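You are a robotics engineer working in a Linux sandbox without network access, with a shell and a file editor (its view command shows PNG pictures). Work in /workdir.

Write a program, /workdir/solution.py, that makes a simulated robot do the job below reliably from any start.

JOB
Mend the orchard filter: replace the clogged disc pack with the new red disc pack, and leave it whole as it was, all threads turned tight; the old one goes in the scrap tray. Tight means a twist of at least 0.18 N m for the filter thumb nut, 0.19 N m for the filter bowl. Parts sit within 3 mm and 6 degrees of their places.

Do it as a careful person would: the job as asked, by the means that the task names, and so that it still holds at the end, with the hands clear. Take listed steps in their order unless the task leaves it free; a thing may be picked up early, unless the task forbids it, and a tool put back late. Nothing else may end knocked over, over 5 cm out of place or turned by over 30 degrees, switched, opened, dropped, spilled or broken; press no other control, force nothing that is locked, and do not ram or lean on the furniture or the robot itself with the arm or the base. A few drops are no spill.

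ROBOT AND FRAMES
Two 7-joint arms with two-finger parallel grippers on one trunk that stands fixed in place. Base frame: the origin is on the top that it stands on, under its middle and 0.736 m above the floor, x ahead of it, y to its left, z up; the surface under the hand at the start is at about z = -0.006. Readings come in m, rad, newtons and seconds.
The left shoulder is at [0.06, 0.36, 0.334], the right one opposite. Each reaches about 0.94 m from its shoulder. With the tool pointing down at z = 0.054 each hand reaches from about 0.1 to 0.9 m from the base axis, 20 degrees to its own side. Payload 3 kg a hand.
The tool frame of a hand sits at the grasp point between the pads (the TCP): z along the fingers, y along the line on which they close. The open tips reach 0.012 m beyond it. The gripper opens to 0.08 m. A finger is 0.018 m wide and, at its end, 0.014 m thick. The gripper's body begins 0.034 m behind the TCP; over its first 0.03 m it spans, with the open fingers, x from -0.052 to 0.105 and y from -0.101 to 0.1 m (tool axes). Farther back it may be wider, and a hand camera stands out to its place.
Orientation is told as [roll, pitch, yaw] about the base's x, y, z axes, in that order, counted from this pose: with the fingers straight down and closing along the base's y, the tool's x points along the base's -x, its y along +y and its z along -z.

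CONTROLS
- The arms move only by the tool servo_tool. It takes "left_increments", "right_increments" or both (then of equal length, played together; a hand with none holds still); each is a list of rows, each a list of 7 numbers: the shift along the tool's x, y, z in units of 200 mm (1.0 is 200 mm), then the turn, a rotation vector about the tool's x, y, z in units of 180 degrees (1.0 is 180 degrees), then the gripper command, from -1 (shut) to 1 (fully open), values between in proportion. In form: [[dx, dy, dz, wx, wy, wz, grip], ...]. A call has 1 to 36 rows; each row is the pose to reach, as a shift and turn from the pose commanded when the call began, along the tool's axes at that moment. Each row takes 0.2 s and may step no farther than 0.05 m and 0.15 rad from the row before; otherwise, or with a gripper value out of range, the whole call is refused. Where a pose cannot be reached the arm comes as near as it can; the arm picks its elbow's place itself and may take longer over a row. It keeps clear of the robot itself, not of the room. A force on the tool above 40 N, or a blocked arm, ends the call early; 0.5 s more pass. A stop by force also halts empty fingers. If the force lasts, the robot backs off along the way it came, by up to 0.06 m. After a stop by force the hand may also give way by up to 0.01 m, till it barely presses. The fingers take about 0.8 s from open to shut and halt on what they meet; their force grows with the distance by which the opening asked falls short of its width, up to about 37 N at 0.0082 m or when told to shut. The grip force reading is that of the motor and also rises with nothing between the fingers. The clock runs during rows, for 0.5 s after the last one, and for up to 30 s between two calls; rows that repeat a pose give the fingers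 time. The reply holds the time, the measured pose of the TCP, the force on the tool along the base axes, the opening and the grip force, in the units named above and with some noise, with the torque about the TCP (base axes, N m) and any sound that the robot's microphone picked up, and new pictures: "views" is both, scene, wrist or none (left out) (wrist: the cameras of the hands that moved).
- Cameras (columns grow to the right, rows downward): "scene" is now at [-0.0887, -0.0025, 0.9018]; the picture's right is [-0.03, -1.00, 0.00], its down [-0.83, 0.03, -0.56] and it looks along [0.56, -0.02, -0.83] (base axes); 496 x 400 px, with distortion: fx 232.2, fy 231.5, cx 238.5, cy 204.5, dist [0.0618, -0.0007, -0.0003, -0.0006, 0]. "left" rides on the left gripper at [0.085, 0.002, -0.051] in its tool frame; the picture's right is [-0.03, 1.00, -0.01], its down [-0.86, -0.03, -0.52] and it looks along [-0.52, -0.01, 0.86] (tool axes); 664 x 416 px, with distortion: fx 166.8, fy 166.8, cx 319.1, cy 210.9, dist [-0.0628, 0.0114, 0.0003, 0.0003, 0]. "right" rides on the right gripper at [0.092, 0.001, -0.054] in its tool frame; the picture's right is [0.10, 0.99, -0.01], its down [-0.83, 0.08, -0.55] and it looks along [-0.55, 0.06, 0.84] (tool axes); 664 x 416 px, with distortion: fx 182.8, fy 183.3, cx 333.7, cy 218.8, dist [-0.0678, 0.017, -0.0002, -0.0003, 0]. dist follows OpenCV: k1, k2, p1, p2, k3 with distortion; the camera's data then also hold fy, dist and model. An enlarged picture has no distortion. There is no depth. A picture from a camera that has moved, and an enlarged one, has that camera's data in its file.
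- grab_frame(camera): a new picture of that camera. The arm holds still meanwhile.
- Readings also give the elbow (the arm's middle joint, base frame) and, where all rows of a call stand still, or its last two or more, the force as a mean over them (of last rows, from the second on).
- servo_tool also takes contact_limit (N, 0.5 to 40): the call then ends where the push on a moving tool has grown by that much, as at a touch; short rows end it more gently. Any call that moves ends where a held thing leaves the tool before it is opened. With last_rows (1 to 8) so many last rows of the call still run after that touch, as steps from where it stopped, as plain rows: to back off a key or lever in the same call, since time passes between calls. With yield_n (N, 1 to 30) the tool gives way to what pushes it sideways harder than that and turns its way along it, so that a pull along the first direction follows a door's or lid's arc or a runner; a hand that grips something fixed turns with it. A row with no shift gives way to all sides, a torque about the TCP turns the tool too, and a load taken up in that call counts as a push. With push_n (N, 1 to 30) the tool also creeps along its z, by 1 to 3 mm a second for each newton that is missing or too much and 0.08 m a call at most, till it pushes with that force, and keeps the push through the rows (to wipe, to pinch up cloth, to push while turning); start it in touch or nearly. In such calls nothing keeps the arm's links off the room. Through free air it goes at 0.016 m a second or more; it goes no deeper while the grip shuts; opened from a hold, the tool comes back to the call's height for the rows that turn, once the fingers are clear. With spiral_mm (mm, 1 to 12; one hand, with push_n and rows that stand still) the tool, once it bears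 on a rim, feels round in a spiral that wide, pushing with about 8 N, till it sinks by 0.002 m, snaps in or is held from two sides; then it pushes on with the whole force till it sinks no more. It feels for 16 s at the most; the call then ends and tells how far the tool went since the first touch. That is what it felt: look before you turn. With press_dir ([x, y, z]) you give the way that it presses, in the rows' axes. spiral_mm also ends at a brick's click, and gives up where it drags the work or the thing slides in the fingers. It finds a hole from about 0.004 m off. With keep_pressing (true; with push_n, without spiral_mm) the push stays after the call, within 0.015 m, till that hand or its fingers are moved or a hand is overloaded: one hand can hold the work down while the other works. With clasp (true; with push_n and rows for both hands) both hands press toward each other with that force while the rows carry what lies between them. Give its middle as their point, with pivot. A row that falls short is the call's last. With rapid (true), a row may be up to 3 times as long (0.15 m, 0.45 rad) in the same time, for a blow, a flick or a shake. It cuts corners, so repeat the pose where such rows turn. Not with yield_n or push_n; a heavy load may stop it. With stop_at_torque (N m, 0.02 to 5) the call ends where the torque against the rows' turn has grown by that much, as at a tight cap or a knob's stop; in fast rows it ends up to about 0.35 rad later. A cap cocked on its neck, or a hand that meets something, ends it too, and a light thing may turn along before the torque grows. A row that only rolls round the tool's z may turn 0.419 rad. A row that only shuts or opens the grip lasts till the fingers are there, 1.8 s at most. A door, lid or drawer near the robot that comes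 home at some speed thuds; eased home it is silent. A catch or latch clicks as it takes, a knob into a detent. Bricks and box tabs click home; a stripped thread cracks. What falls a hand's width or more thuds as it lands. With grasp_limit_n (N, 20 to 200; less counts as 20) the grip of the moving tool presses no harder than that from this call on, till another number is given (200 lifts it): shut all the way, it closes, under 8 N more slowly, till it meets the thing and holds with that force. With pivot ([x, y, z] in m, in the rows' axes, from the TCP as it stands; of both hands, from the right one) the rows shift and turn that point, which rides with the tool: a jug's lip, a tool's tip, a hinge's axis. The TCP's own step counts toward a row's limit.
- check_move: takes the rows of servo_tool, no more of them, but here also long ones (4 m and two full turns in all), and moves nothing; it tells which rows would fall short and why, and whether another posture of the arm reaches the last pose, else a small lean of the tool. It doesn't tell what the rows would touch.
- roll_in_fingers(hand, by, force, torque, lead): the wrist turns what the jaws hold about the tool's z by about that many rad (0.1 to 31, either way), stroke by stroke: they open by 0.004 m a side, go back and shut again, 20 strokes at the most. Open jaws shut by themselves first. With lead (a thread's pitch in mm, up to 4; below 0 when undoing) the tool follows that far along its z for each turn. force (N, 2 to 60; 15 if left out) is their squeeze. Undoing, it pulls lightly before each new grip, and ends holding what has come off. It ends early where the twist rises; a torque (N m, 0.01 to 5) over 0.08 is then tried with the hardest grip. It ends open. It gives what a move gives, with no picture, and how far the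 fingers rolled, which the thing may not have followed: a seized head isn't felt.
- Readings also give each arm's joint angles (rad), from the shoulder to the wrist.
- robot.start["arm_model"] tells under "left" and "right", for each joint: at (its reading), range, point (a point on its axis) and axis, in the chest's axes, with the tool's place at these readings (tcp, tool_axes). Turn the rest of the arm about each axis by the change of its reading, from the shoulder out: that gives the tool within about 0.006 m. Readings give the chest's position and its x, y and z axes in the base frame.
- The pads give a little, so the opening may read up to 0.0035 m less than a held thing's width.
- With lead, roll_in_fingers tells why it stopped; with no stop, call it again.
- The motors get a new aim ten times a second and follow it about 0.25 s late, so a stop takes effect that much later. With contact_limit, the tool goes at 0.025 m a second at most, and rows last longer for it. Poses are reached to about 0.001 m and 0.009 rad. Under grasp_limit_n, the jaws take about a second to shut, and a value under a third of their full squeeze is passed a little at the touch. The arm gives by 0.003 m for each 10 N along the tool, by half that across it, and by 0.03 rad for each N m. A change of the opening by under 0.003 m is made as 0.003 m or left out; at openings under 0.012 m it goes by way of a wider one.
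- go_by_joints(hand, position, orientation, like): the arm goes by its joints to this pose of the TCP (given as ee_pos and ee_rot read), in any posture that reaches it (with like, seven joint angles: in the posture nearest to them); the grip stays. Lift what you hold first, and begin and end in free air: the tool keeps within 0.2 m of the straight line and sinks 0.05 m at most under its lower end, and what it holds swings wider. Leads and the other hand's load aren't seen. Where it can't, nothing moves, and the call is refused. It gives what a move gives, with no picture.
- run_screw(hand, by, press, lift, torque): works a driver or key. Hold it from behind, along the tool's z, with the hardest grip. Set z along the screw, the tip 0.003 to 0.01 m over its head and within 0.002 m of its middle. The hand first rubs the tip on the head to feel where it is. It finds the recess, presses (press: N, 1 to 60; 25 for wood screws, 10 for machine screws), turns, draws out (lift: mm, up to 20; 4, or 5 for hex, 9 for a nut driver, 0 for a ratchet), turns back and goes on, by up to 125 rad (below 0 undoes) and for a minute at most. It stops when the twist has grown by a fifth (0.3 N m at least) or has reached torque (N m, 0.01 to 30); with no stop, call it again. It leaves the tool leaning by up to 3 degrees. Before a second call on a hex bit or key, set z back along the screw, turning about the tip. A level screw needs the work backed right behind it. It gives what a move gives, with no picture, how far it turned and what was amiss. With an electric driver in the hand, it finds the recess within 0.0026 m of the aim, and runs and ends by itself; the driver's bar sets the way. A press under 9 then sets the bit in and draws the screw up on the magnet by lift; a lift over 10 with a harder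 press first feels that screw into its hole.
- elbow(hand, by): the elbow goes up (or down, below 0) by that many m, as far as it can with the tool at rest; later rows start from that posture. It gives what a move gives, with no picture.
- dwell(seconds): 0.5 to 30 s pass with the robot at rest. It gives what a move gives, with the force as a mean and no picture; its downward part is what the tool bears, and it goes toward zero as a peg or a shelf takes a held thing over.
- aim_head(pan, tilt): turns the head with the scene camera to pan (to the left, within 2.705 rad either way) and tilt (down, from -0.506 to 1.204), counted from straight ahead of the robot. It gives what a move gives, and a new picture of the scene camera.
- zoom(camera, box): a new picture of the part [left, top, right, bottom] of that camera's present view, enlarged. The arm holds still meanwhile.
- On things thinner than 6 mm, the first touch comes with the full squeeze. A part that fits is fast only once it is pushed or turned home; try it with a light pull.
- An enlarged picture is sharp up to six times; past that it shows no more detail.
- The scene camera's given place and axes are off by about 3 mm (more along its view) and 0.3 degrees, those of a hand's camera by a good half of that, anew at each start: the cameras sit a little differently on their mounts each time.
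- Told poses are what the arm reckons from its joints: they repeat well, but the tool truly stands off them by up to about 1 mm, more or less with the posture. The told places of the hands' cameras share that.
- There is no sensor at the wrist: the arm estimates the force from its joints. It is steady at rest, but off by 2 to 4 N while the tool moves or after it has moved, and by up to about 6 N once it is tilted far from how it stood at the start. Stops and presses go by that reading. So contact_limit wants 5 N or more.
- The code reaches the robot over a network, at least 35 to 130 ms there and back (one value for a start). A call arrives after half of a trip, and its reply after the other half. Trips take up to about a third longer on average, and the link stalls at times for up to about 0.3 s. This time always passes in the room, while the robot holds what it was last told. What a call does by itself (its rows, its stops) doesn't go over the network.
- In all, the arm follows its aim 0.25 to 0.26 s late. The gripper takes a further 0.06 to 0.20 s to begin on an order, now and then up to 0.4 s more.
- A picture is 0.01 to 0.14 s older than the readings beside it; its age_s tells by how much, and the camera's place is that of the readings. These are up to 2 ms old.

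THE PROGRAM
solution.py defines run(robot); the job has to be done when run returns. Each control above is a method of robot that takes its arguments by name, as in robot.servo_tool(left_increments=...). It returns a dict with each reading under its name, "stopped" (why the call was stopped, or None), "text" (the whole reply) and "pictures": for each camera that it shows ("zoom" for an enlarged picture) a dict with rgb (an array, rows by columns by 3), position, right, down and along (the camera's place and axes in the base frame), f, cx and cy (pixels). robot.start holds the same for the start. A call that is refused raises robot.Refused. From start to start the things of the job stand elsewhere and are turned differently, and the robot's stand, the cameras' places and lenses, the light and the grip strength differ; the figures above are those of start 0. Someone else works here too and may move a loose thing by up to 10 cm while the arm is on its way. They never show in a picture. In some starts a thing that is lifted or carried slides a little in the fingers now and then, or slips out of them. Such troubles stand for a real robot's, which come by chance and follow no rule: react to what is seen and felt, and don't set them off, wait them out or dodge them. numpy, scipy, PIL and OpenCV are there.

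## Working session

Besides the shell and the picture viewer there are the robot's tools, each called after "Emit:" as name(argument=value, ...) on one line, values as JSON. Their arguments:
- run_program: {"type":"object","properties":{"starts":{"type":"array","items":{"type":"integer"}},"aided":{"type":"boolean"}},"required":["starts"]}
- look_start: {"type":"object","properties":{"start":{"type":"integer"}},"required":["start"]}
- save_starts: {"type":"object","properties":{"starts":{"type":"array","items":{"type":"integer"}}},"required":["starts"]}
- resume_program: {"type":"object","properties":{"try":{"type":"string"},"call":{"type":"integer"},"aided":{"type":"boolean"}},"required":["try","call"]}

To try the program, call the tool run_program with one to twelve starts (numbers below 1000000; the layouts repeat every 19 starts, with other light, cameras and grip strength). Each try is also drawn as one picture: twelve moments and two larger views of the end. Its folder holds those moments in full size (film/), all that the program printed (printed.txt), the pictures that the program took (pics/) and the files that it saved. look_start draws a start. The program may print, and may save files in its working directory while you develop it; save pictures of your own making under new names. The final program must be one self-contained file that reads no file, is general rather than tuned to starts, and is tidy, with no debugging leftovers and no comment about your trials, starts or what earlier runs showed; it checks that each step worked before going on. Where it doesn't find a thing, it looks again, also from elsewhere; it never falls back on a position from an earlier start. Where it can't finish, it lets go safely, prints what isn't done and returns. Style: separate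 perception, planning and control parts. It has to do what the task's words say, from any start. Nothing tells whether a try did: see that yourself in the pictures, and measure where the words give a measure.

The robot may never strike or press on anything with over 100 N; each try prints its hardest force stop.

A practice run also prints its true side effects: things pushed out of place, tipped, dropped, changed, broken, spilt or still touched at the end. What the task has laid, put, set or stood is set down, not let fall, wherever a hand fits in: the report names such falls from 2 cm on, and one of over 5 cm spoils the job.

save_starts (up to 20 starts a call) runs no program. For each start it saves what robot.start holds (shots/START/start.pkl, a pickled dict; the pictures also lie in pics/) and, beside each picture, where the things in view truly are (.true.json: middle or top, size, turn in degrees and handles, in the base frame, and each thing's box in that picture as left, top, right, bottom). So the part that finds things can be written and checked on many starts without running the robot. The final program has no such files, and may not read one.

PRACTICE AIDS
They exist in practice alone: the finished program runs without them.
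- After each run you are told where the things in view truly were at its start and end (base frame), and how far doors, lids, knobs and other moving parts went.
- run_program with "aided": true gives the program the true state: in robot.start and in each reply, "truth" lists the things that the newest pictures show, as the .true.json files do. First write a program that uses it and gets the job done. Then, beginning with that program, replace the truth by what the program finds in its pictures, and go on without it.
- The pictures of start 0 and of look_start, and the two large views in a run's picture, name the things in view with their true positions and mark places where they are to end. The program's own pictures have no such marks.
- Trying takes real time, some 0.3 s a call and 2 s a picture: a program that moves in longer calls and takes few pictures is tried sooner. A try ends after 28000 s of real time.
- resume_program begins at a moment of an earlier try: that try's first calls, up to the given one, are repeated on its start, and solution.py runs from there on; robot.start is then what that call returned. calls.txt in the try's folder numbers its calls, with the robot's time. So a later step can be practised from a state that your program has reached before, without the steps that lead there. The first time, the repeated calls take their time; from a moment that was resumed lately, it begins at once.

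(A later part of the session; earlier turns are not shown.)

```bash
cd /workdir && cat src/80_job.py
```

```text
class Job:
    """The steps of the repair. Each checks its outcome and raises Trouble where that is wrong."""

    def __init__(self, robot):
        self.troubles = (Trouble, robot.Refused)
        self.arm, self.idle_arm = Arm(robot, "right"), Arm(robot, "left")
        self.eyes = Eyes(robot, self.arm)
        self.bench = Bench()
        self.overview = None    # the latest from the head
        self.load = None        # the part in the fingers
        self.hold = None        # its pose in the tool's frame

    def steps(self):
        """The whole job, as a series of what is to be done and the call that does it."""
        yield "find the filter and the tray", self.get_ready
        taken_off = []
        while (part := self.bench.stack[-1]) is not CLOGGED:
            yield f"take the {part.name} off", partial(self.remove, part)
            taken_off.append(part)
        yield "put the clogged pack in the tray", self.discard
        for part in (RED, *reversed(taken_off)):
            yield f"fit the {part.name}", partial(self.install, part)

    def persist(self, step):
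        """Does the step, trying anew after a trouble."""
        for left in reversed(range(ATTEMPTS)):
            try:
                return step()
            except self.troubles as trouble:
                with suppress(*self.troubles):
                    self.recover(trouble)
                if not left:
                    raise
                print(f"Trying again, since {trouble}.")

    def recover(self, trouble):
        """Notes where a part was lost, and frees the hand unless it carries one."""
        if self.load and not self.arm.holds(self.load):
            self.bench.places[self.load] = resting(self.load, self.arm.pose.at_height(self.bench.table).p)
            self.load = None
        if not self.load:
            self.let_go()
            if isinstance(trouble, NoRoom):
                self.arm.untangle()

    # ---- getting about ----

    def burden(self):
        """Points over the fingers and what they hold, in the tool's frame."""
        if self.load:
            return np.vstack([fingers(self.load.width), corners_of(self.load, self.hold)])
        return fingers(self.arm.opening)

    def approach(self, tools, lift=0.0, ahead=0.0):
        """Goes so far over and ahead of the first of the tool poses that is in reach, and returns that."""
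        self.arm.keep_elbow_up()
        for tool in itertools.islice(distinct(tools), 40):
            over = tool.shifted(lift * UP)
            end = over.shifted(ahead * heading(yaw_of(tool)))
            for path in self.bench.routes(self.arm.aim, end, self.burden(), keep_low=bool(self.load)):
                if self.arm.can_follow(path + glide(over, tool)):
                    self.arm.travel(path)
                    return tool
        raise NoRoom("the arm has no room to get there")

    def grasp(self, part, pose, tool):
        """Comes down on the part from over it and shuts the fingers."""
        self.arm.move(tool.at_height(self.arm.aim.p[2]))
        if self.arm.feel_to(tool.p[2], 1.5 * TOUCH) and self.arm.pose.p[2] > tool.p[2] + 0.002:
            raise Trouble(f"something is in the way of the fingers at the {part.name}")
        self.arm.centre(tool.p)
        self.hold = self.arm.pose.inverse() @ pose
        self.shut_on(part)

    def shut_on(self, part):
        self.arm.open_to(0)
        if not self.arm.holds(part):
            raise Trouble(f"the fingers missed the {part.name}")

    def let_go(self):
        """Opens the fingers and lifts them clear."""
        if self.arm.opening == 0:
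            self.arm.open_to(min(WIDE_OPEN, self.arm.reading("grip_width") + PLAY))
        self.load = None
        if self.arm.aim.p[2] < TALLEST:
            self.arm.rise(HOVER)

    # ---- looking ----

    def look_from_head(self):
        self.approach([ASIDE])
        return Overview(self.eyes.from_head(TABLE_AREA), self.bench.table)

    def look_from_above(self, place):
        self.approach(self.bench.views(place, 0.26, self.burden()))
        return Overview(self.eyes.from_hand(place + polygon(0.17, 8)), self.bench.table)

    def overviews(self, place):
        """Looks for something from over the place, then from the head, then from all round."""
        yield self.look_from_above(place)
        yield self.look_from_head()
        for spot in sorted(LOOKOUTS, key=lambda spot: apart(spot, place)):
            yield self.look_from_above(spot)

    def survey(self):
        """Notes where the filter, the tray and everything that could be in the way stands."""
        self.overview = self.look_from_head()
        places = self.bench.places
        for thing in (HEAD, BOARD, TRAY):
            pose = self.overview.find_flat(thing)
            for spot in [] if thing is BOARD else LOOKOUTS:
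                pose = pose or self.look_from_above(spot).find_flat(thing)
            if pose is None and thing is not BOARD:
                raise Trouble(f"the {thing.name} is not to be seen")
            if pose and (thing not in places or apart(pose.p, places[thing].p) > 0.008):
                places[thing] = pose
            if thing in places:
                self.overview.explain(thing, places[thing])
        self.note_clutter()

    def note_clutter(self):
        for thing, pose in self.bench.everything().items():
            self.overview.explain(thing, pose)
        self.bench.clutter, self.bench.on_table = self.overview.clutter(), self.overview.on_table

    def look_at(self, part, pose):
        """A picture from the hand of the part, if it is at or near that pose."""
        return self.eyes.from_hand(around(corners_of(part, pose)[:, None], 0.012))

    def see_seated(self, part, reach=0.009):
        """Goes over the part's seat and returns the part's pose there, or None."""
        self.arm.open_to(part.width + PLAY)
        seat = self.bench.seat(part)
        self.approach(self.bench.grips(part, seat, self.bench.tilt_for(part)), self.bench.lift_for(part))
        guess = seat.p + part.thread / 2 * UP
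        return find_upright(self.eyes.from_hand(around(guess, 0.024 + reach)), part, guess, reach)

    def see_filter(self):
        """Checks from beside it that the filter stands where it is thought to."""
        head = self.bench.places[HEAD]
        picture = self.eyes.from_hand(around(head.p + SPINDLE_TIP * UP, 0.03))
        if self.bench.stack:
            top = self.bench.stack[-1]
            pose = find_upright(picture, top, self.bench.seat(top).p, 0.009)
        else:
            pose = find_spindle(picture, head)
        if pose is None:
            self.survey()
            raise Trouble("the filter is not where it stood")
        if apart(pose.p, head.p) > 0.0025:
            self.bench.shift_filter((pose.p - head.p) * LEVEL)

    def see_load(self):
        """Measures how the part sits in the fingers; if it sits badly, it is put down."""
        part = self.load
        hold = find_held(self.look_at(part, self.arm.pose @ self.hold), part, self.arm.pose, self.hold)
        if not self.arm.holds(part):
            raise Trouble(f"the {part.name} is no longer in the fingers")
        if hold is None:
            self.park(part)
            raise Trouble(f"the {part.name} did not sit well in the fingers")
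        self.hold = hold

    def see_loose(self, part):
        """The pose of a loose part under the hand, or None if it is no longer there."""
        last = self.bench.places[part]
        return find_loose(self.look_at(part, last), part, spot_under(part, last))

    def guesses(self, part):
        """Spots to look for a loose part: where it was last, then wherever its colour shows."""
        last = self.bench.places.get(part)
        if last:
            yield spot_under(part, last)
            del self.bench.places[part]
        for overview in self.overviews((last or self.bench.places[HEAD]).at_height(self.bench.table).p):
            for pose in overview.sightings(part, 3):
                yield pose.at_height(self.bench.table).p

    def locate(self, part):
        """The pose of a loose part."""
        for spot in self.guesses(part):
            with suppress(NoRoom):
                self.approach(self.bench.views(spot, part.foot + 0.1, self.burden()),
                              ahead=0.04 + 0.4 * part.foot)
                picture = self.eyes.from_hand(spot + polygon(part.foot + 0.05, 8))
                pose = find_loose(picture, part, spot)
                if pose and not self.bench.on_spindle(pose):
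                    self.bench.places[part] = pose
                    self.note_clutter()
                    return pose
        raise Trouble(f"the {part.name} is not to be found")

    def is_on_filter(self, part):
        """Tells whether the part is on the filter; one that is lost may have fallen onto it."""
        head = self.bench.places[HEAD]
        loose = part is not self.load and part not in self.bench.stack
        if loose and apart(self.bench.places.get(part, head).p, head.p) < 0.06 and self.see_seated(part):
            self.bench.places.pop(part, None)
            self.bench.stack.append(part)
        return part in self.bench.stack

    # ---- the steps ----

    def get_ready(self):
        """Parks the idle arm, surveys the table and trues both cameras up."""
        self.idle_arm.rest()
        self.idle_arm.travel(sweep(self.idle_arm.aim, IDLE))
        self.arm.open_to(WIDE_OPEN)
        self.bench = Bench()
        self.survey()
        for spot in LOOKOUTS:
            self.approach(self.bench.views(spot, 0.26, self.burden()))
            if self.eyes.calibrate():
                break
        bowl = self.see_seated(BOWL, reach=0.024)
        if bowl is None:
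            raise Trouble("the bowl is not to be seen on the filter")
        error = self.bench.seat(BOWL).p - bowl.p
        self.eyes.scene_error += error * LEVEL
        self.bench.places = {HEAD: self.bench.places[HEAD].shifted(-error)}
        self.survey()
        for pose in self.overview.sightings(RED, 1):
            self.bench.places[RED] = resting(RED, pose.at_height(self.bench.table).p)
            self.note_clutter()

    def remove(self, part):
        self.take(part)
        self.park(part)

    def discard(self):
        self.take(CLOGGED)
        way_out = self.arm.aim
        try:
            tool = self.approach(self.bench.scrappings(CLOGGED, self.hold), HOVER)
        except NoRoom:
            self.park(CLOGGED)
            raise
        self.set_down(CLOGGED, tool)
        pose = self.see_loose(CLOGGED)
        self.approach([way_out])
        self.survey()
        if pose is None or not self.bench.in_tray(pose):
            raise Trouble("the clogged pack does not lie in the tray")

    def install(self, part):
        if not self.is_on_filter(part):
            self.fetch(part)
            self.put_on(part)
        if part.pitch:
            self.screw_on(part)
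        pose = self.see_fitted(part)
        if not pose.is_near(self.bench.seat(part), 0.0025):
            self.take_off(part)
            raise Trouble(f"the {part.name} was not down on its seat")

    # ---- handling the parts ----

    def see_fitted(self, part):
        """The pose of a part that has been put on; it counts as lost if it is not there."""
        pose = self.see_seated(part)
        if pose is None:
            self.survey()
            self.bench.places[part] = resting(self.bench.stack.pop(), self.bench.places[HEAD].p)
            raise Trouble(f"the {part.name} is not to be seen on the filter")
        return pose

    def take(self, part):
        if self.is_on_filter(part):
            self.take_off(part)
        elif self.load is not part:
            self.pick_up(part)
        self.see_load()

    def fetch(self, part):
        """Gets hold of a loose part in the way that its seat calls for."""
        tilt = self.bench.tilt_for(part)
        for _ in range(3):
            if self.load is not part:
                self.pick_up(part, tilt)
            self.see_load()
            if abs(tilt_in(self.hold) - tilt) < 8 * DEGREE:
                return
            self.park(part)
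        raise Trouble(f"the hand gets no good hold of the {part.name}")

    def grasp_seated(self, part, pose):
        if part.pitch or apart(pose.p, self.bench.places[HEAD].p) > 0.003:
            self.bench.shift_filter((pose.p - self.bench.places[HEAD].p) * LEVEL)
        self.grasp(part, pose, Pose(pose @ (part.grip * UP), self.arm.aim.R))

    def take_off(self, part):
        """Takes the topmost part off the filter and lifts it clear of the spindle."""
        pose = self.see_seated(part)
        if pose is None:
            self.survey()
            raise Trouble(f"the {part.name} is not to be seen on the filter")
        if part is COLLAR and CLOGGED in self.bench.stack:
            self.bench.shift_filter((pose.p - self.bench.seat(part).p) * UP)
            packs = around(self.bench.seat(self.bench.stack[1]).p, 0.05)
            self.bench.stack[:3] = read_packs(self.eyes.from_hand(packs), self.bench.places[HEAD])
        hover = self.arm.aim.p[2]
        self.grasp_seated(part, pose)
        if part.pitch:
            self.unscrew(part)
        self.load = self.bench.stack.pop()
        if self.arm.feel_to(hover, 2 * TOUCH):
            self.bench.stack.append(part)
            self.load = None
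            raise Trouble(f"the {part.name} did not come up freely")

    def pick_up(self, part, tilt=0.0):
        """Picks a loose part up; with that tilt if there is room, or else as it can be had."""
        self.arm.open_to(part.width + PLAY)
        pose = self.locate(part)
        tool = self.approach([tool for choice in (tilt, *OTHER_TILTS)
                              for tool in self.bench.grips(part, pose, choice)], HOVER)
        seen = self.see_loose(part)
        if seen is None:
            raise Trouble(f"the {part.name} is not where it was")
        self.bench.places[part] = seen
        if seen.axis @ tool.axis > 0:
            seen = seen @ Pose(R=turn(math.pi * X))
        self.grasp(part, seen, tool.shifted(seen.p - pose.p))
        self.load = part
        del self.bench.places[part]
        self.arm.rise(HOVER)

    def set_down(self, part, tool):
        """Lowers the part from over that tool pose until it stands, and lets go of it."""
        if not self.arm.feel_to(tool.p[2] - 0.008) or self.arm.pose.p[2] > tool.p[2] + 0.01:
            self.arm.rise(HOVER)
            self.survey()
            raise Trouble(f"the {part.name} found no footing")
        self.bench.places[part] = self.arm.pose @ self.hold
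        self.let_go()

    def park(self, part):
        self.set_down(part, self.approach(self.bench.parkings(part, self.hold), 0.04))

    def put_on(self, part):
        """Threads the held part onto the spindle, down to its seat or into the start of its thread."""
        self.approach(self.bench.fittings(part, self.hold), self.bench.lift_for(part) + 0.01, ahead=0.06)
        self.see_filter()
        foot = self.bench.seat(part).p - part.foot * UP
        over_tip = (SPINDLE_TIP + 0.008 - self.bench.seat_height(part)) * UP
        tool = setting(part, self.hold, yaw_of(self.arm.aim), tilt_in(self.hold)).shifted(foot)
        self.arm.move(tool.at_height(self.arm.aim.p[2]))
        self.see_load()
        tool = setting(part, self.hold, yaw_of(self.arm.aim), tilt_in(self.hold)).shifted(foot)
        self.arm.move(tool.shifted(over_tip), 0.008)
        self.arm.centre(foot, self.hold @ (-part.foot * UP))
        depth = tool.p[2] + part.thread
        self.arm.feel_to(depth - 0.005)
        if self.arm.pose.p[2] > depth + 0.0015:
            self.arm.wiggle_down()
        if self.arm.pose.p[2] > depth + 0.0025:
            raise Trouble(f"the {part.name} caught on its way down")
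        if part.pitch:
            self.arm.travel(helix(self.arm.aim, self.arm.aim @ self.hold.p, FIRST_TURN, part.pitch))
            if self.follows_pull():
                raise Trouble(f"the {part.name} has not taken its thread")
        self.bench.stack.append(part)
        self.let_go()

    # ---- the threads ----

    def regrip(self, part, wrist):
        """Lets go, turns the wrist to that angle and grips anew."""
        self.arm.open_to(part.width + 0.01)
        self.arm.roll(wrist - self.arm.wrist)
        self.shut_on(part)

    def follows_pull(self):
        """Tells whether what is in the fingers comes up under a light pull."""
        before = self.arm.aim
        if not self.arm.feel_to(before.p[2] + 0.007):
            return True
        self.arm.move(before)
        return False

    def unscrew(self, part):
        """Turns the part back, stroke by stroke, until it follows a light pull."""
        seated = self.bench.seat(part).p[2] + part.grip
        while self.arm.aim.p[2] < seated + 2 * part.thread:
            if not self.arm.roll(WRIST_RANGE[0] - self.arm.wrist, part.pitch):
                raise Trouble(f"the {part.name} does not turn")
            if self.arm.aim.p[2] > seated + 0.5 * part.thread and self.follows_pull():
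                return
            self.regrip(part, WRIST_RANGE[1])
        raise Trouble(f"the {part.name} does not come off")

    def screw_on(self, part):
        """Turns the part on, stroke by stroke, until it is tight."""
        self.grasp_seated(part, self.see_fitted(part))
        seated = self.bench.seat(part).p[2] + part.grip
        for _ in range(round(2.5 * part.thread / part.pitch)):
            pitch = part.pitch if self.arm.aim.p[2] > seated - 0.001 else 0.0
            free = self.arm.roll(WRIST_RANGE[1] - self.arm.wrist, pitch, stop_at_torque=0.25)
            if (not free or not pitch) and self.arm.aim.p[2] < seated + 0.003 and self.tighten(part):
                return self.let_go()
            self.regrip(part, WRIST_RANGE[0])
        raise Trouble(f"the {part.name} does not get tight")

    def tighten(self, part):
        """Turns on slowly, and tells whether that took on average the twist that is asked for."""
        self.arm.open_to(part.width + 0.01)
        self.arm.roll(WRIST_RANGE[0] + 1 - self.arm.wrist)
        unloaded = self.arm.mean_twist(1.0)
        self.shut_on(part)
        return self.arm.mean_twist(1.0) - unloaded >= part.twist

    def finish(self):
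        """Puts down whatever is in the fingers and takes the hand away."""
        if self.load:
            self.park(self.load)
        self.approach([ASIDE])


def run(robot):
    job = Job(robot)
    for what, step in job.steps():
        try:
            job.persist(step)
        except (Trouble, robot.Refused) as trouble:
            print(f"The filter is not mended: could not {what}, since {trouble}.")
            break
    else:
        print("The filter is mended, and the clogged pack is in the tray.")
    try:
        job.persist(job.finish)
    except (Trouble, robot.Refused) as trouble:
        print(f"The hand is not clear, since {trouble}.")
```

```bash
cd /workdir && cat src/10_head.py src/20_things.py src/30_picture.py
```

```text
"""Mends the orchard filter: swaps the clogged disc pack for the red one and screws it shut again.

After some geometry and the makes of the things come perception, planning and control.
Lengths are in metres and angles in radians; places are in the base frame unless said otherwise.
"""
import itertools
import math
from contextlib import suppress
from dataclasses import dataclass
from functools import partial

import cv2
import numpy as np
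from scipy import ndimage
from scipy.spatial.transform import Rotation

# ==================================================================================================
# Geometry
# ==================================================================================================

X, Y, UP = np.eye(3)
LEVEL = X + Y
DEGREE = math.pi / 180


def unit(vector):
    return vector / np.maximum(np.linalg.norm(vector, axis=-1, keepdims=True), 1e-12)


def turn(rotation_vector):
    return Rotation.from_rotvec(rotation_vector).as_matrix()


def heading(angle):
    return np.array([math.cos(angle), math.sin(angle), 0.0])


def bearing(vector):
    return math.atan2(vector[1], vector[0])


def apart(a, b):
    """The level distance between places."""
    return np.linalg.norm((a - b)[..., :2], axis=-1)


def lattice(reach, step):
    """Shifts on a grid that fills the box of the given half sizes."""
    counts = np.round(np.asarray(reach) / step).astype(int)
    return np.array(list(itertools.product(*(range(-n, n + 1) for n in counts)))) * step


def around(centre, radius):
    return centre + radius * unit(lattice((1, 1, 1), 1))


def polygon(radius, sides):
    return radius * np.array([heading(2 * math.pi * k / sides) for k in range(sides)])


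def rectangle(length, width):
    return np.array([[1, 1, 0], [-1, 1, 0], [-1, -1, 0], [1, -1, 0]]) * [length / 2, width / 2, 0]


def rounded(length, width, radius):
    centres = rectangle(length - 2 * radius, width - 2 * radius)
    return np.array([centre + radius * heading((2 * k + step) * math.pi / 4)
                     for k, centre in enumerate(centres) for step in range(3)])


def block(outline, low, high):
    """The lower and upper corners of an upright block."""
    return np.array([outline + low * UP, outline + high * UP])


def box_skin(xs, ys, zs, spacing):
    """Points all over the faces of a box, given by its extent along each axis."""
    ticks = [np.linspace(a, b, math.ceil((b - a) / spacing) + 1) for a, b in (xs, ys, zs)]
    return np.array([point for point in itertools.product(*ticks)
                     if any(value in ends for value, ends in zip(point, (xs, ys, zs)))])


class Pose:
    """A rigid placement: position p and rotation R."""

    def __init__(self, p=(0.0, 0.0, 0.0), R=np.eye(3)):
        self.p = np.array(p, float)
        self.R = np.array(R, float)

    def __matmul__(self, other):
        if isinstance(other, Pose):
            return Pose(self.p + self.R @ other.p, self.R @ other.R)
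        return np.asarray(other) @ self.R.T + self.p

    def inverse(self):
        return Pose(-self.R.T @ self.p, self.R.T)

    def shifted(self, shift):
        return Pose(self.p + shift, self.R)

    def at_height(self, z):
        return Pose([self.p[0], self.p[1], z], self.R)

    def step_to(self, other):
        """The shift and the rotation vector, in this pose's axes, that lead to the other."""
        step = self.inverse() @ other
        return step.p, Rotation.from_matrix(step.R).as_rotvec()

    def steps_along(self, path):
        """The steps to each pose of a path, with turns that count on past half a circle."""
        steps = []
        for shift, rotation in map(self.step_to, path):
            if steps and np.linalg.norm(rotation - steps[-1][1]) > math.pi:
                rotation -= 2 * math.pi * unit(rotation)
            steps.append((shift, rotation))
        return steps

    def is_near(self, other, distance, angle=math.inf):
        return bool(np.all(np.linalg.norm(self.step_to(other), axis=1) < (distance, angle)))

    @property
    def axis(self):
        return self.R[:, 2]

    @property
    def lean(self):
        """The angle between the z axis and the vertical, whichever end is up."""
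        return math.acos(min(1.0, abs(self.R[2, 2])))


class Edges:
    """Samples along a solid's edges: point, direction, and the normals of the faces that meet.

    With a window (height, inner and outer radius) they show only through that zone round the z axis.
    """

    def __init__(self, lines, spacing, window=None):
        samples = []
        for start, end, first, second in lines:
            count = max(1, round(np.linalg.norm(end - start) / spacing))
            samples += [(start + (end - start) * (k + 0.5) / count, unit(end - start), first, second)
                        for k in range(count)]
        self.samples = np.array(samples)
        self.window = window

    def seen_from(self, eye):
        """The samples at which one face is turned to the eye and the other away."""
        points = self.samples[:, 0]
        sight = eye - points
        first, second = (np.sum(sight * self.samples[:, k], axis=1) > 0 for k in (2, 3))
        shown = first != second
        if self.window:
            height, inner, outer = self.window
            radii = apart(points + sight * (height - points[:, 2:]) / sight[:, 2:], 0)
            shown &= (inner <= radii) & (radii <= outer)
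        return self.samples[shown]


def solid(layers, spacing=0.002, window=None):
    """The edges of the solid that spans a rising series of level, counterclockwise polygons."""
    layers = np.asarray(layers)
    ahead = np.roll(layers, -1, axis=1)
    walls = unit(np.cross((ahead - layers)[:-1], np.diff(layers, axis=0)))
    lid = np.broadcast_to(UP, walls[:1].shape)
    faces = np.concatenate([-lid, walls, lid])
    rims = (layers, ahead, faces[:-1], faces[1:])
    ribs = (layers[:-1], layers[1:], walls, np.roll(walls, 1, axis=1))
    return Edges([line for group in (rims, ribs)
                  for line in zip(*(array.reshape(-1, 3) for array in group))], spacing, window)


def rim(corners, face, spacing=0.002, window=None):
    """A closed line on a face, which shows whenever that face is turned to the eye."""
    return Edges([(a, b, face, 0 * UP) for a, b in zip(corners, np.roll(corners, -1, axis=0))],
                 spacing, window)


# ==================================================================================================
# The things
#
# A shape is a list of Edges, by which a thing is found; a bulk is a list of blocks, which the hand
# keeps clear of; a colour gives the ranges of the three measures of Picture.colours.
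# ==================================================================================================

ANY = (-9, 9)


@dataclass(frozen=True, eq=False)
class Thing:
    name: str
    shape: list
    bulk: list
    colour: tuple


@dataclass(frozen=True, eq=False)
class Part(Thing):
    """A part of the filter. Its origin is the middle of the body that the fingers take."""
    width: float            # of that body
    sides: int              # of that body
    foot: float             # from the origin down to where it stands
    top: float              # from the origin up to its upper face
    core: np.ndarray        # points that show its colour from whichever side
    grip: float             # from the origin up to the TCP that holds it
    pitch: float = 0.0      # of its thread
    thread: float = 0.0     # the length of its thread
    twist: float = 0.0      # N m, at which it is tight


def corners_of(thing, pose):
    return pose @ np.vstack([corners.reshape(-1, 3) for corners in thing.bulk])


def spot_under(part, pose):
    """The place under the part's origin that is level with its lowest point."""
    return pose.at_height(corners_of(part, pose)[:, 2].min()).p


def resting(part, spot, R=np.eye(3)):
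    """The pose of a part that is turned so and rests on that spot."""
    return Pose(spot - spot_under(part, Pose(R=R)), R)


def ring(name, colour, width, height, bore, sides, **handling):
    half, outer, inner = height / 2, polygon(width / 2, sides), polygon(bore / 2, sides)
    body = block(outer, -half, half)
    shape = [solid(body), rim(outer + half * UP, UP, 0.004), rim(inner + half * UP, UP),
             rim(inner - half * UP, UP, window=(half, 0, 0.45 * bore))]
    return Part(name, shape, [body], colour, width, sides, half, half, polygon(0.33 * width, 8), **handling)


def disc_pack(name, colour):
    return ring(name + " disc pack", colour, 0.042, 0.022, 0.0135, 32, grip=0.008)


BLACK = ((-0.3, 0.2), (-0.2, 0.35), (-9, 0.0))
RED = disc_pack("red", ((0.6, 9), ANY, ANY))
YELLOW = disc_pack("yellow", ((-0.1, 0.4), (-9, -0.65), (-0.4, 9)))
BLUE = disc_pack("blue", ((-9, -0.1), (0.3, 9), ANY))
CLOGGED = disc_pack("clogged", ((0.05, 0.4), (-0.45, -0.1), (-9, 0.0)))
COLLAR = ring("collar", ((-0.12, 0.15), (-0.18, 0.1), (0.1, 9)), 0.042, 0.010, 0.012, 32, grip=0.009)
NUT = ring("thumb nut", BLACK, 0.030, 0.016, 0.0085, 10, grip=0.007,
           pitch=0.0015, thread=0.009, twist=0.18)

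KNOB = solid([polygon(radius, 12) + z * UP for radius, z in
              ((0.0156, -0.009), (0.016, -0.0086), (0.016, 0.0086), (0.0156, 0.009))])
SKIRT = solid(block(polygon(0.0293, 24), -0.130, -0.112), 0.004, window=(0, 0.019, math.inf))
BOWL = Part("bowl", [KNOB, SKIRT],
            [block(polygon(0.030, 12), -0.130, -0.009), block(polygon(0.016, 12), -0.009, 0.009)],
            BLACK, width=0.032, sides=12, foot=0.130, top=0.009, grip=0.006,
            core=np.vstack([polygon(0.011, 8), polygon(0.027, 4) - 0.121 * UP]),
            pitch=0.003, thread=0.009, twist=0.19)

# Heights over the foot of the filter head.
BOWL_SEAT, STACK_SEAT, SPINDLE_TIP = 0.056, 0.068, 0.1565

PLATE = block(rectangle(0.2, 0.13), 0, 0.012)
HEAD = Thing("filter", [solid(PLATE, 0.008)],
             [PLATE, block(rectangle(0.2, 0.04), 0, BOWL_SEAT), block(polygon(0.036, 12), 0, 0.066)],
             ((-0.4, 0.05), (-0.1, 0.4), (-9, -0.45)))
SPINDLE = Thing("spindle", [solid(block(polygon(0.006, 16), STACK_SEAT, 0.138), 0.003),
                            solid(block(polygon(0.004, 16), 0.146, SPINDLE_TIP - 0.001), 0.003),
                            rim(polygon(0.0032, 16) + SPINDLE_TIP * UP, UP)],
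                [block(polygon(0.008, 8), 0, SPINDLE_TIP)], (ANY, ANY, ANY))
TRAY_FLOOR, TRAY_RIM = 0.004, 0.03
TRAY_BODY = np.array([rounded(0.135, 0.105, 0.007), rounded(0.14, 0.11, 0.009) + TRAY_RIM * UP])
TRAY_WALLS = [np.roll(block(rectangle(0.137, 0.107), 0, TRAY_RIM), k, axis=1)[:, :2] for k in range(4)]
TRAY = Thing("scrap tray", [solid(TRAY_BODY, 0.01), rim(TRAY_BODY[1], UP, 0.02)],
             [block(rectangle(0.14, 0.11), 0, TRAY_FLOOR), *TRAY_WALLS],
             ((-0.12, 0.1), (-0.15, 0.08), (-0.35, 9)))
BOARD_BODY = block(rectangle(0.14, 0.12), 0, 0.008)
BOARD = Thing("spares board", [solid(BOARD_BODY, 0.008)],
              [BOARD_BODY, block(polygon(0.008, 8), 0, 0.018)], ((0.12, 0.6), (-0.6, -0.18), (-9, 0.0)))

# The clearest edges of the open finger pads, in the tool's frame.
PADS = [Edges([(np.multiply(a, [1, side, 1]), np.multiply(b, [1, side, 1]), X, 0 * X)
               for side in (-1, 1)
               for a, b in (((0.009, 0.04925, -0.004), (0.009, 0.04925, 0.008)),
                            ((0.009, 0.040, 0.00956), (0.009, 0.048, 0.00956)),
                            ((-0.009, 0.0407, -0.0052), (-0.009, 0.0467, -0.0052)),
                            ((-0.009, 0.0401, -0.005), (-0.009, 0.0401, -0.001)))], 0.001)]


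# ==================================================================================================
# Perception
# ==================================================================================================


class Camera:
    """A camera's place and lens."""

    def __init__(self, data):
        axes = np.column_stack([data["right"], data["down"], data["along"]])
        self.pose = Pose(data["position"], Rotation.from_matrix(axes).as_matrix())
        self.focal = np.array([data["f"], data.get("fy", data["f"])])
        self.centre = np.array([data["cx"], data["cy"]])
        self.radial = data["dist"][:2] if "dist" in data else (0.0, 0.0)
        self.size = np.array(data["rgb"].shape[1::-1])

    def project(self, points):
        local = (np.asarray(points) - self.pose.p) @ self.pose.R
        flat = local[..., :2] / np.maximum(local[..., 2:], 1e-3)
        if any(self.radial):
            r2 = np.sum(flat ** 2, axis=-1, keepdims=True)
            flat = flat * (1 + r2 * (self.radial[0] + r2 * self.radial[1]))
        return self.centre + self.focal * flat

    def contains(self, pixels):
        return np.all((pixels >= 1) & (pixels <= self.size - 2), axis=-1)

    def pixels_per_metre(self, point):
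        return self.focal[0] / max((point - self.pose.p) @ self.pose.axis, 0.02)

    def box_round(self, points):
        """The box to enlarge so that the points fill the picture, at most six times."""
        pixels = self.project(points).reshape(-1, 2)
        low, high = pixels.min(axis=0), pixels.max(axis=0)
        half = self.size / 2 * np.clip(np.max((high - low) / self.size), 1 / 6, 1)
        middle = np.clip((low + high) / 2, half, self.size - half)
        return [int(round(v)) for v in (*(middle - half), *(middle + half))]


def sample(image, pixels):
    """The image's values at a two-dimensional array of pixel places."""
    return cv2.remap(image, pixels.astype(np.float32), None, cv2.INTER_LINEAR,
                     borderMode=cv2.BORDER_REPLICATE)


class Picture(Camera):
    """An enlarged picture, with the means to find edges and colours in it."""

    def __init__(self, data):
        super().__init__(data)
        self.rgb = data["rgb"].astype(np.float32)
        self.smooth = cv2.GaussianBlur(self.rgb, (0, 0), 1.0)
        self._directions = {}

    def colours(self, points):
        """At each point the logarithms of red and of blue over green, and of the brightness."""
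        red, green, blue = np.moveaxis(sample(self.smooth, self.project(points)), -1, 0) + 5
        usual = np.median(self.smooth.mean(axis=2)) + 5
        return np.log(np.stack([red / green, blue / green, (red + green + blue) / 3 / usual], axis=-1))

    def likeness(self, thing, points):
        """For a two-dimensional array of points, how much each has the thing's colour (0 to 1)."""
        colours = self.colours(points)
        excess = (colours - np.clip(colours, *np.transpose(thing.colour))) / (0.1, 0.1, 0.2)
        return self.contains(self.project(points)) / (1 + np.sum(excess ** 2, axis=-1))

    def directions(self, sigma):
        """Per pixel the doubled angle of the edge there, as a vector that fades for weak edges."""
        if sigma not in self._directions:
            gy, gx = np.gradient(cv2.GaussianBlur(np.log(self.rgb + 25), (0, 0), sigma), axis=(0, 1))
            xx, yy, xy = (np.sum(a * b, axis=2) for a, b in ((gx, gx), (gy, gy), (gx, gy)))
            total = xx + yy + (0.05 / math.hypot(sigma, 1)) ** 2
            self._directions[sigma] = np.dstack([(xx - yy) / total, 2 * xy / total])
        return self._directions[sigma]

    def outline(self, shape, pose):
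        """The shape's outline: its points in the base frame and their normals in the picture."""
        eye = pose.inverse() @ self.pose.p
        samples = np.concatenate([edges.seen_from(eye) for edges in shape])
        points, ahead = pose @ samples[:, 0], pose @ (samples[:, 0] + 1e-4 * samples[:, 1])
        along = unit(self.project(ahead) - self.project(points))
        return points, np.column_stack([-along[:, 1], along[:, 0]])

    def agreement(self, shape, pose, shifts, step):
        """For each shift of the pose, how well the outline follows edges, from -1 to 1."""
        points, normals = self.outline(shape, pose)
        blur = max(1.0, 0.4 * step * self.pixels_per_metre(pose.p + shifts.mean(axis=0)))
        doubled = np.column_stack([normals[:, 0] ** 2 - normals[:, 1] ** 2, 2 * normals.prod(axis=1)])
        pixels = self.project(points + shifts[:, None])
        match = np.sum(sample(self.directions(round(blur)), pixels) * doubled, axis=2)
        return np.mean(match * self.contains(pixels), axis=1)

    def nearest_edges(self, pixels, normals, reach):
        """Along each normal: the distance to the clearest edge nearby, and its weight (0 to 1)."""
        steps, spacing = np.linspace(-reach - 1, reach + 1, 2 * round(2 * reach) + 5, retstep=True)
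        line = pixels[:, None] + steps[:, None] * normals[:, None]
        aside = np.column_stack([normals[:, 1], -normals[:, 0]])[:, None]
        profile = np.mean([sample(self.smooth, line + k * aside) for k in (-2, 0, 2)], axis=0)
        slope = np.linalg.norm(np.gradient(profile, spacing, axis=1), axis=2)
        level = ndimage.maximum_filter1d(profile.mean(axis=2), 13, axis=1) + 25
        peak = slope >= ndimage.maximum_filter1d(slope, 3, axis=1)
        clarity = peak * slope / (slope + 0.05 * level)
        best = 1 + np.argmax((clarity * np.exp(-0.5 * (steps / reach) ** 2))[:, 1:-1], axis=1)
        rows = np.arange(len(pixels))
        before, at, after = (slope[rows, best + k] for k in (-1, 0, 1))
        fine = np.clip(0.5 * (before - after) / np.minimum(before - 2 * at + after, -1e-6), -1, 1)
        weight = np.clip((clarity[rows, best] - 0.15) / 0.35, 0, 1) * self.contains(pixels)
        return steps[best] + fine * spacing, weight


@dataclass
class Fit:
    pose: Pose
    support: float      # the share of the outline that lies on edges


def refine(picture, shape, pose, slack, reach):
    """Pulls the shape's outline onto the edges within reach of it.

    slack tells how far the pose may plausibly be off: three shifts and three turns in its own axes.
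    """
    start, support = pose, 0.0
    stiffness = np.diag(1 / np.maximum(slack, 1e-6) ** 2)
    for shrink in (1, 1, 0.7, 0.7, 0.5, 0.35, 0.25, 0.2, 0.15, 0.15):
        points, normals = picture.outline(shape, pose)
        pixels, scale = picture.project(points), picture.pixels_per_metre(pose.p)
        span = max(2.0, max(0.0003, shrink * reach) * scale)
        gap, weight = picture.nearest_edges(pixels, normals, span)
        support = np.mean(weight * np.exp(-0.5 * (gap / max(0.8, 0.00025 * scale)) ** 2))
        motions = [*pose.R.T, *(np.cross(axis, points - pose.p) for axis in pose.R.T)]
        slopes = np.column_stack([np.sum((picture.project(points + 1e-5 * motion) - pixels) * normals,
                                         axis=1) / 1e-5 for motion in motions])
        weight = weight / (1 + (2 * gap / span) ** 2) ** 2 / (0.5 * span) ** 2
        change = np.linalg.solve(stiffness + slopes.T @ (slopes * weight[:, None]),
                                 slopes.T @ (weight * gap) + stiffness @ np.hstack(pose.step_to(start)))
        pose = pose @ Pose(change[:3], turn(change[3:]))
    return Fit(pose, float(support))


def search(picture, shape, poses, shifts, step, slack, keep=4):
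    """The best fit of the shape among the given poses, each tried at all shifts."""
    ranked = []
    for pose in poses:
        scores = picture.agreement(shape, pose, shifts, step)
        for _ in range(math.ceil(keep / len(poses))):
            best = np.argmax(scores)
            ranked.append((scores[best], pose.shifted(shifts[best])))
            scores[np.linalg.norm(shifts - shifts[best], axis=1) < 2.5 * step] = -np.inf
    ranked.sort(key=lambda entry: -entry[0])
    fits = [refine(picture, shape, pose, slack, 1.5 * step) for _, pose in ranked[:keep]]
    return max(fits, key=lambda fit: fit.support)
```

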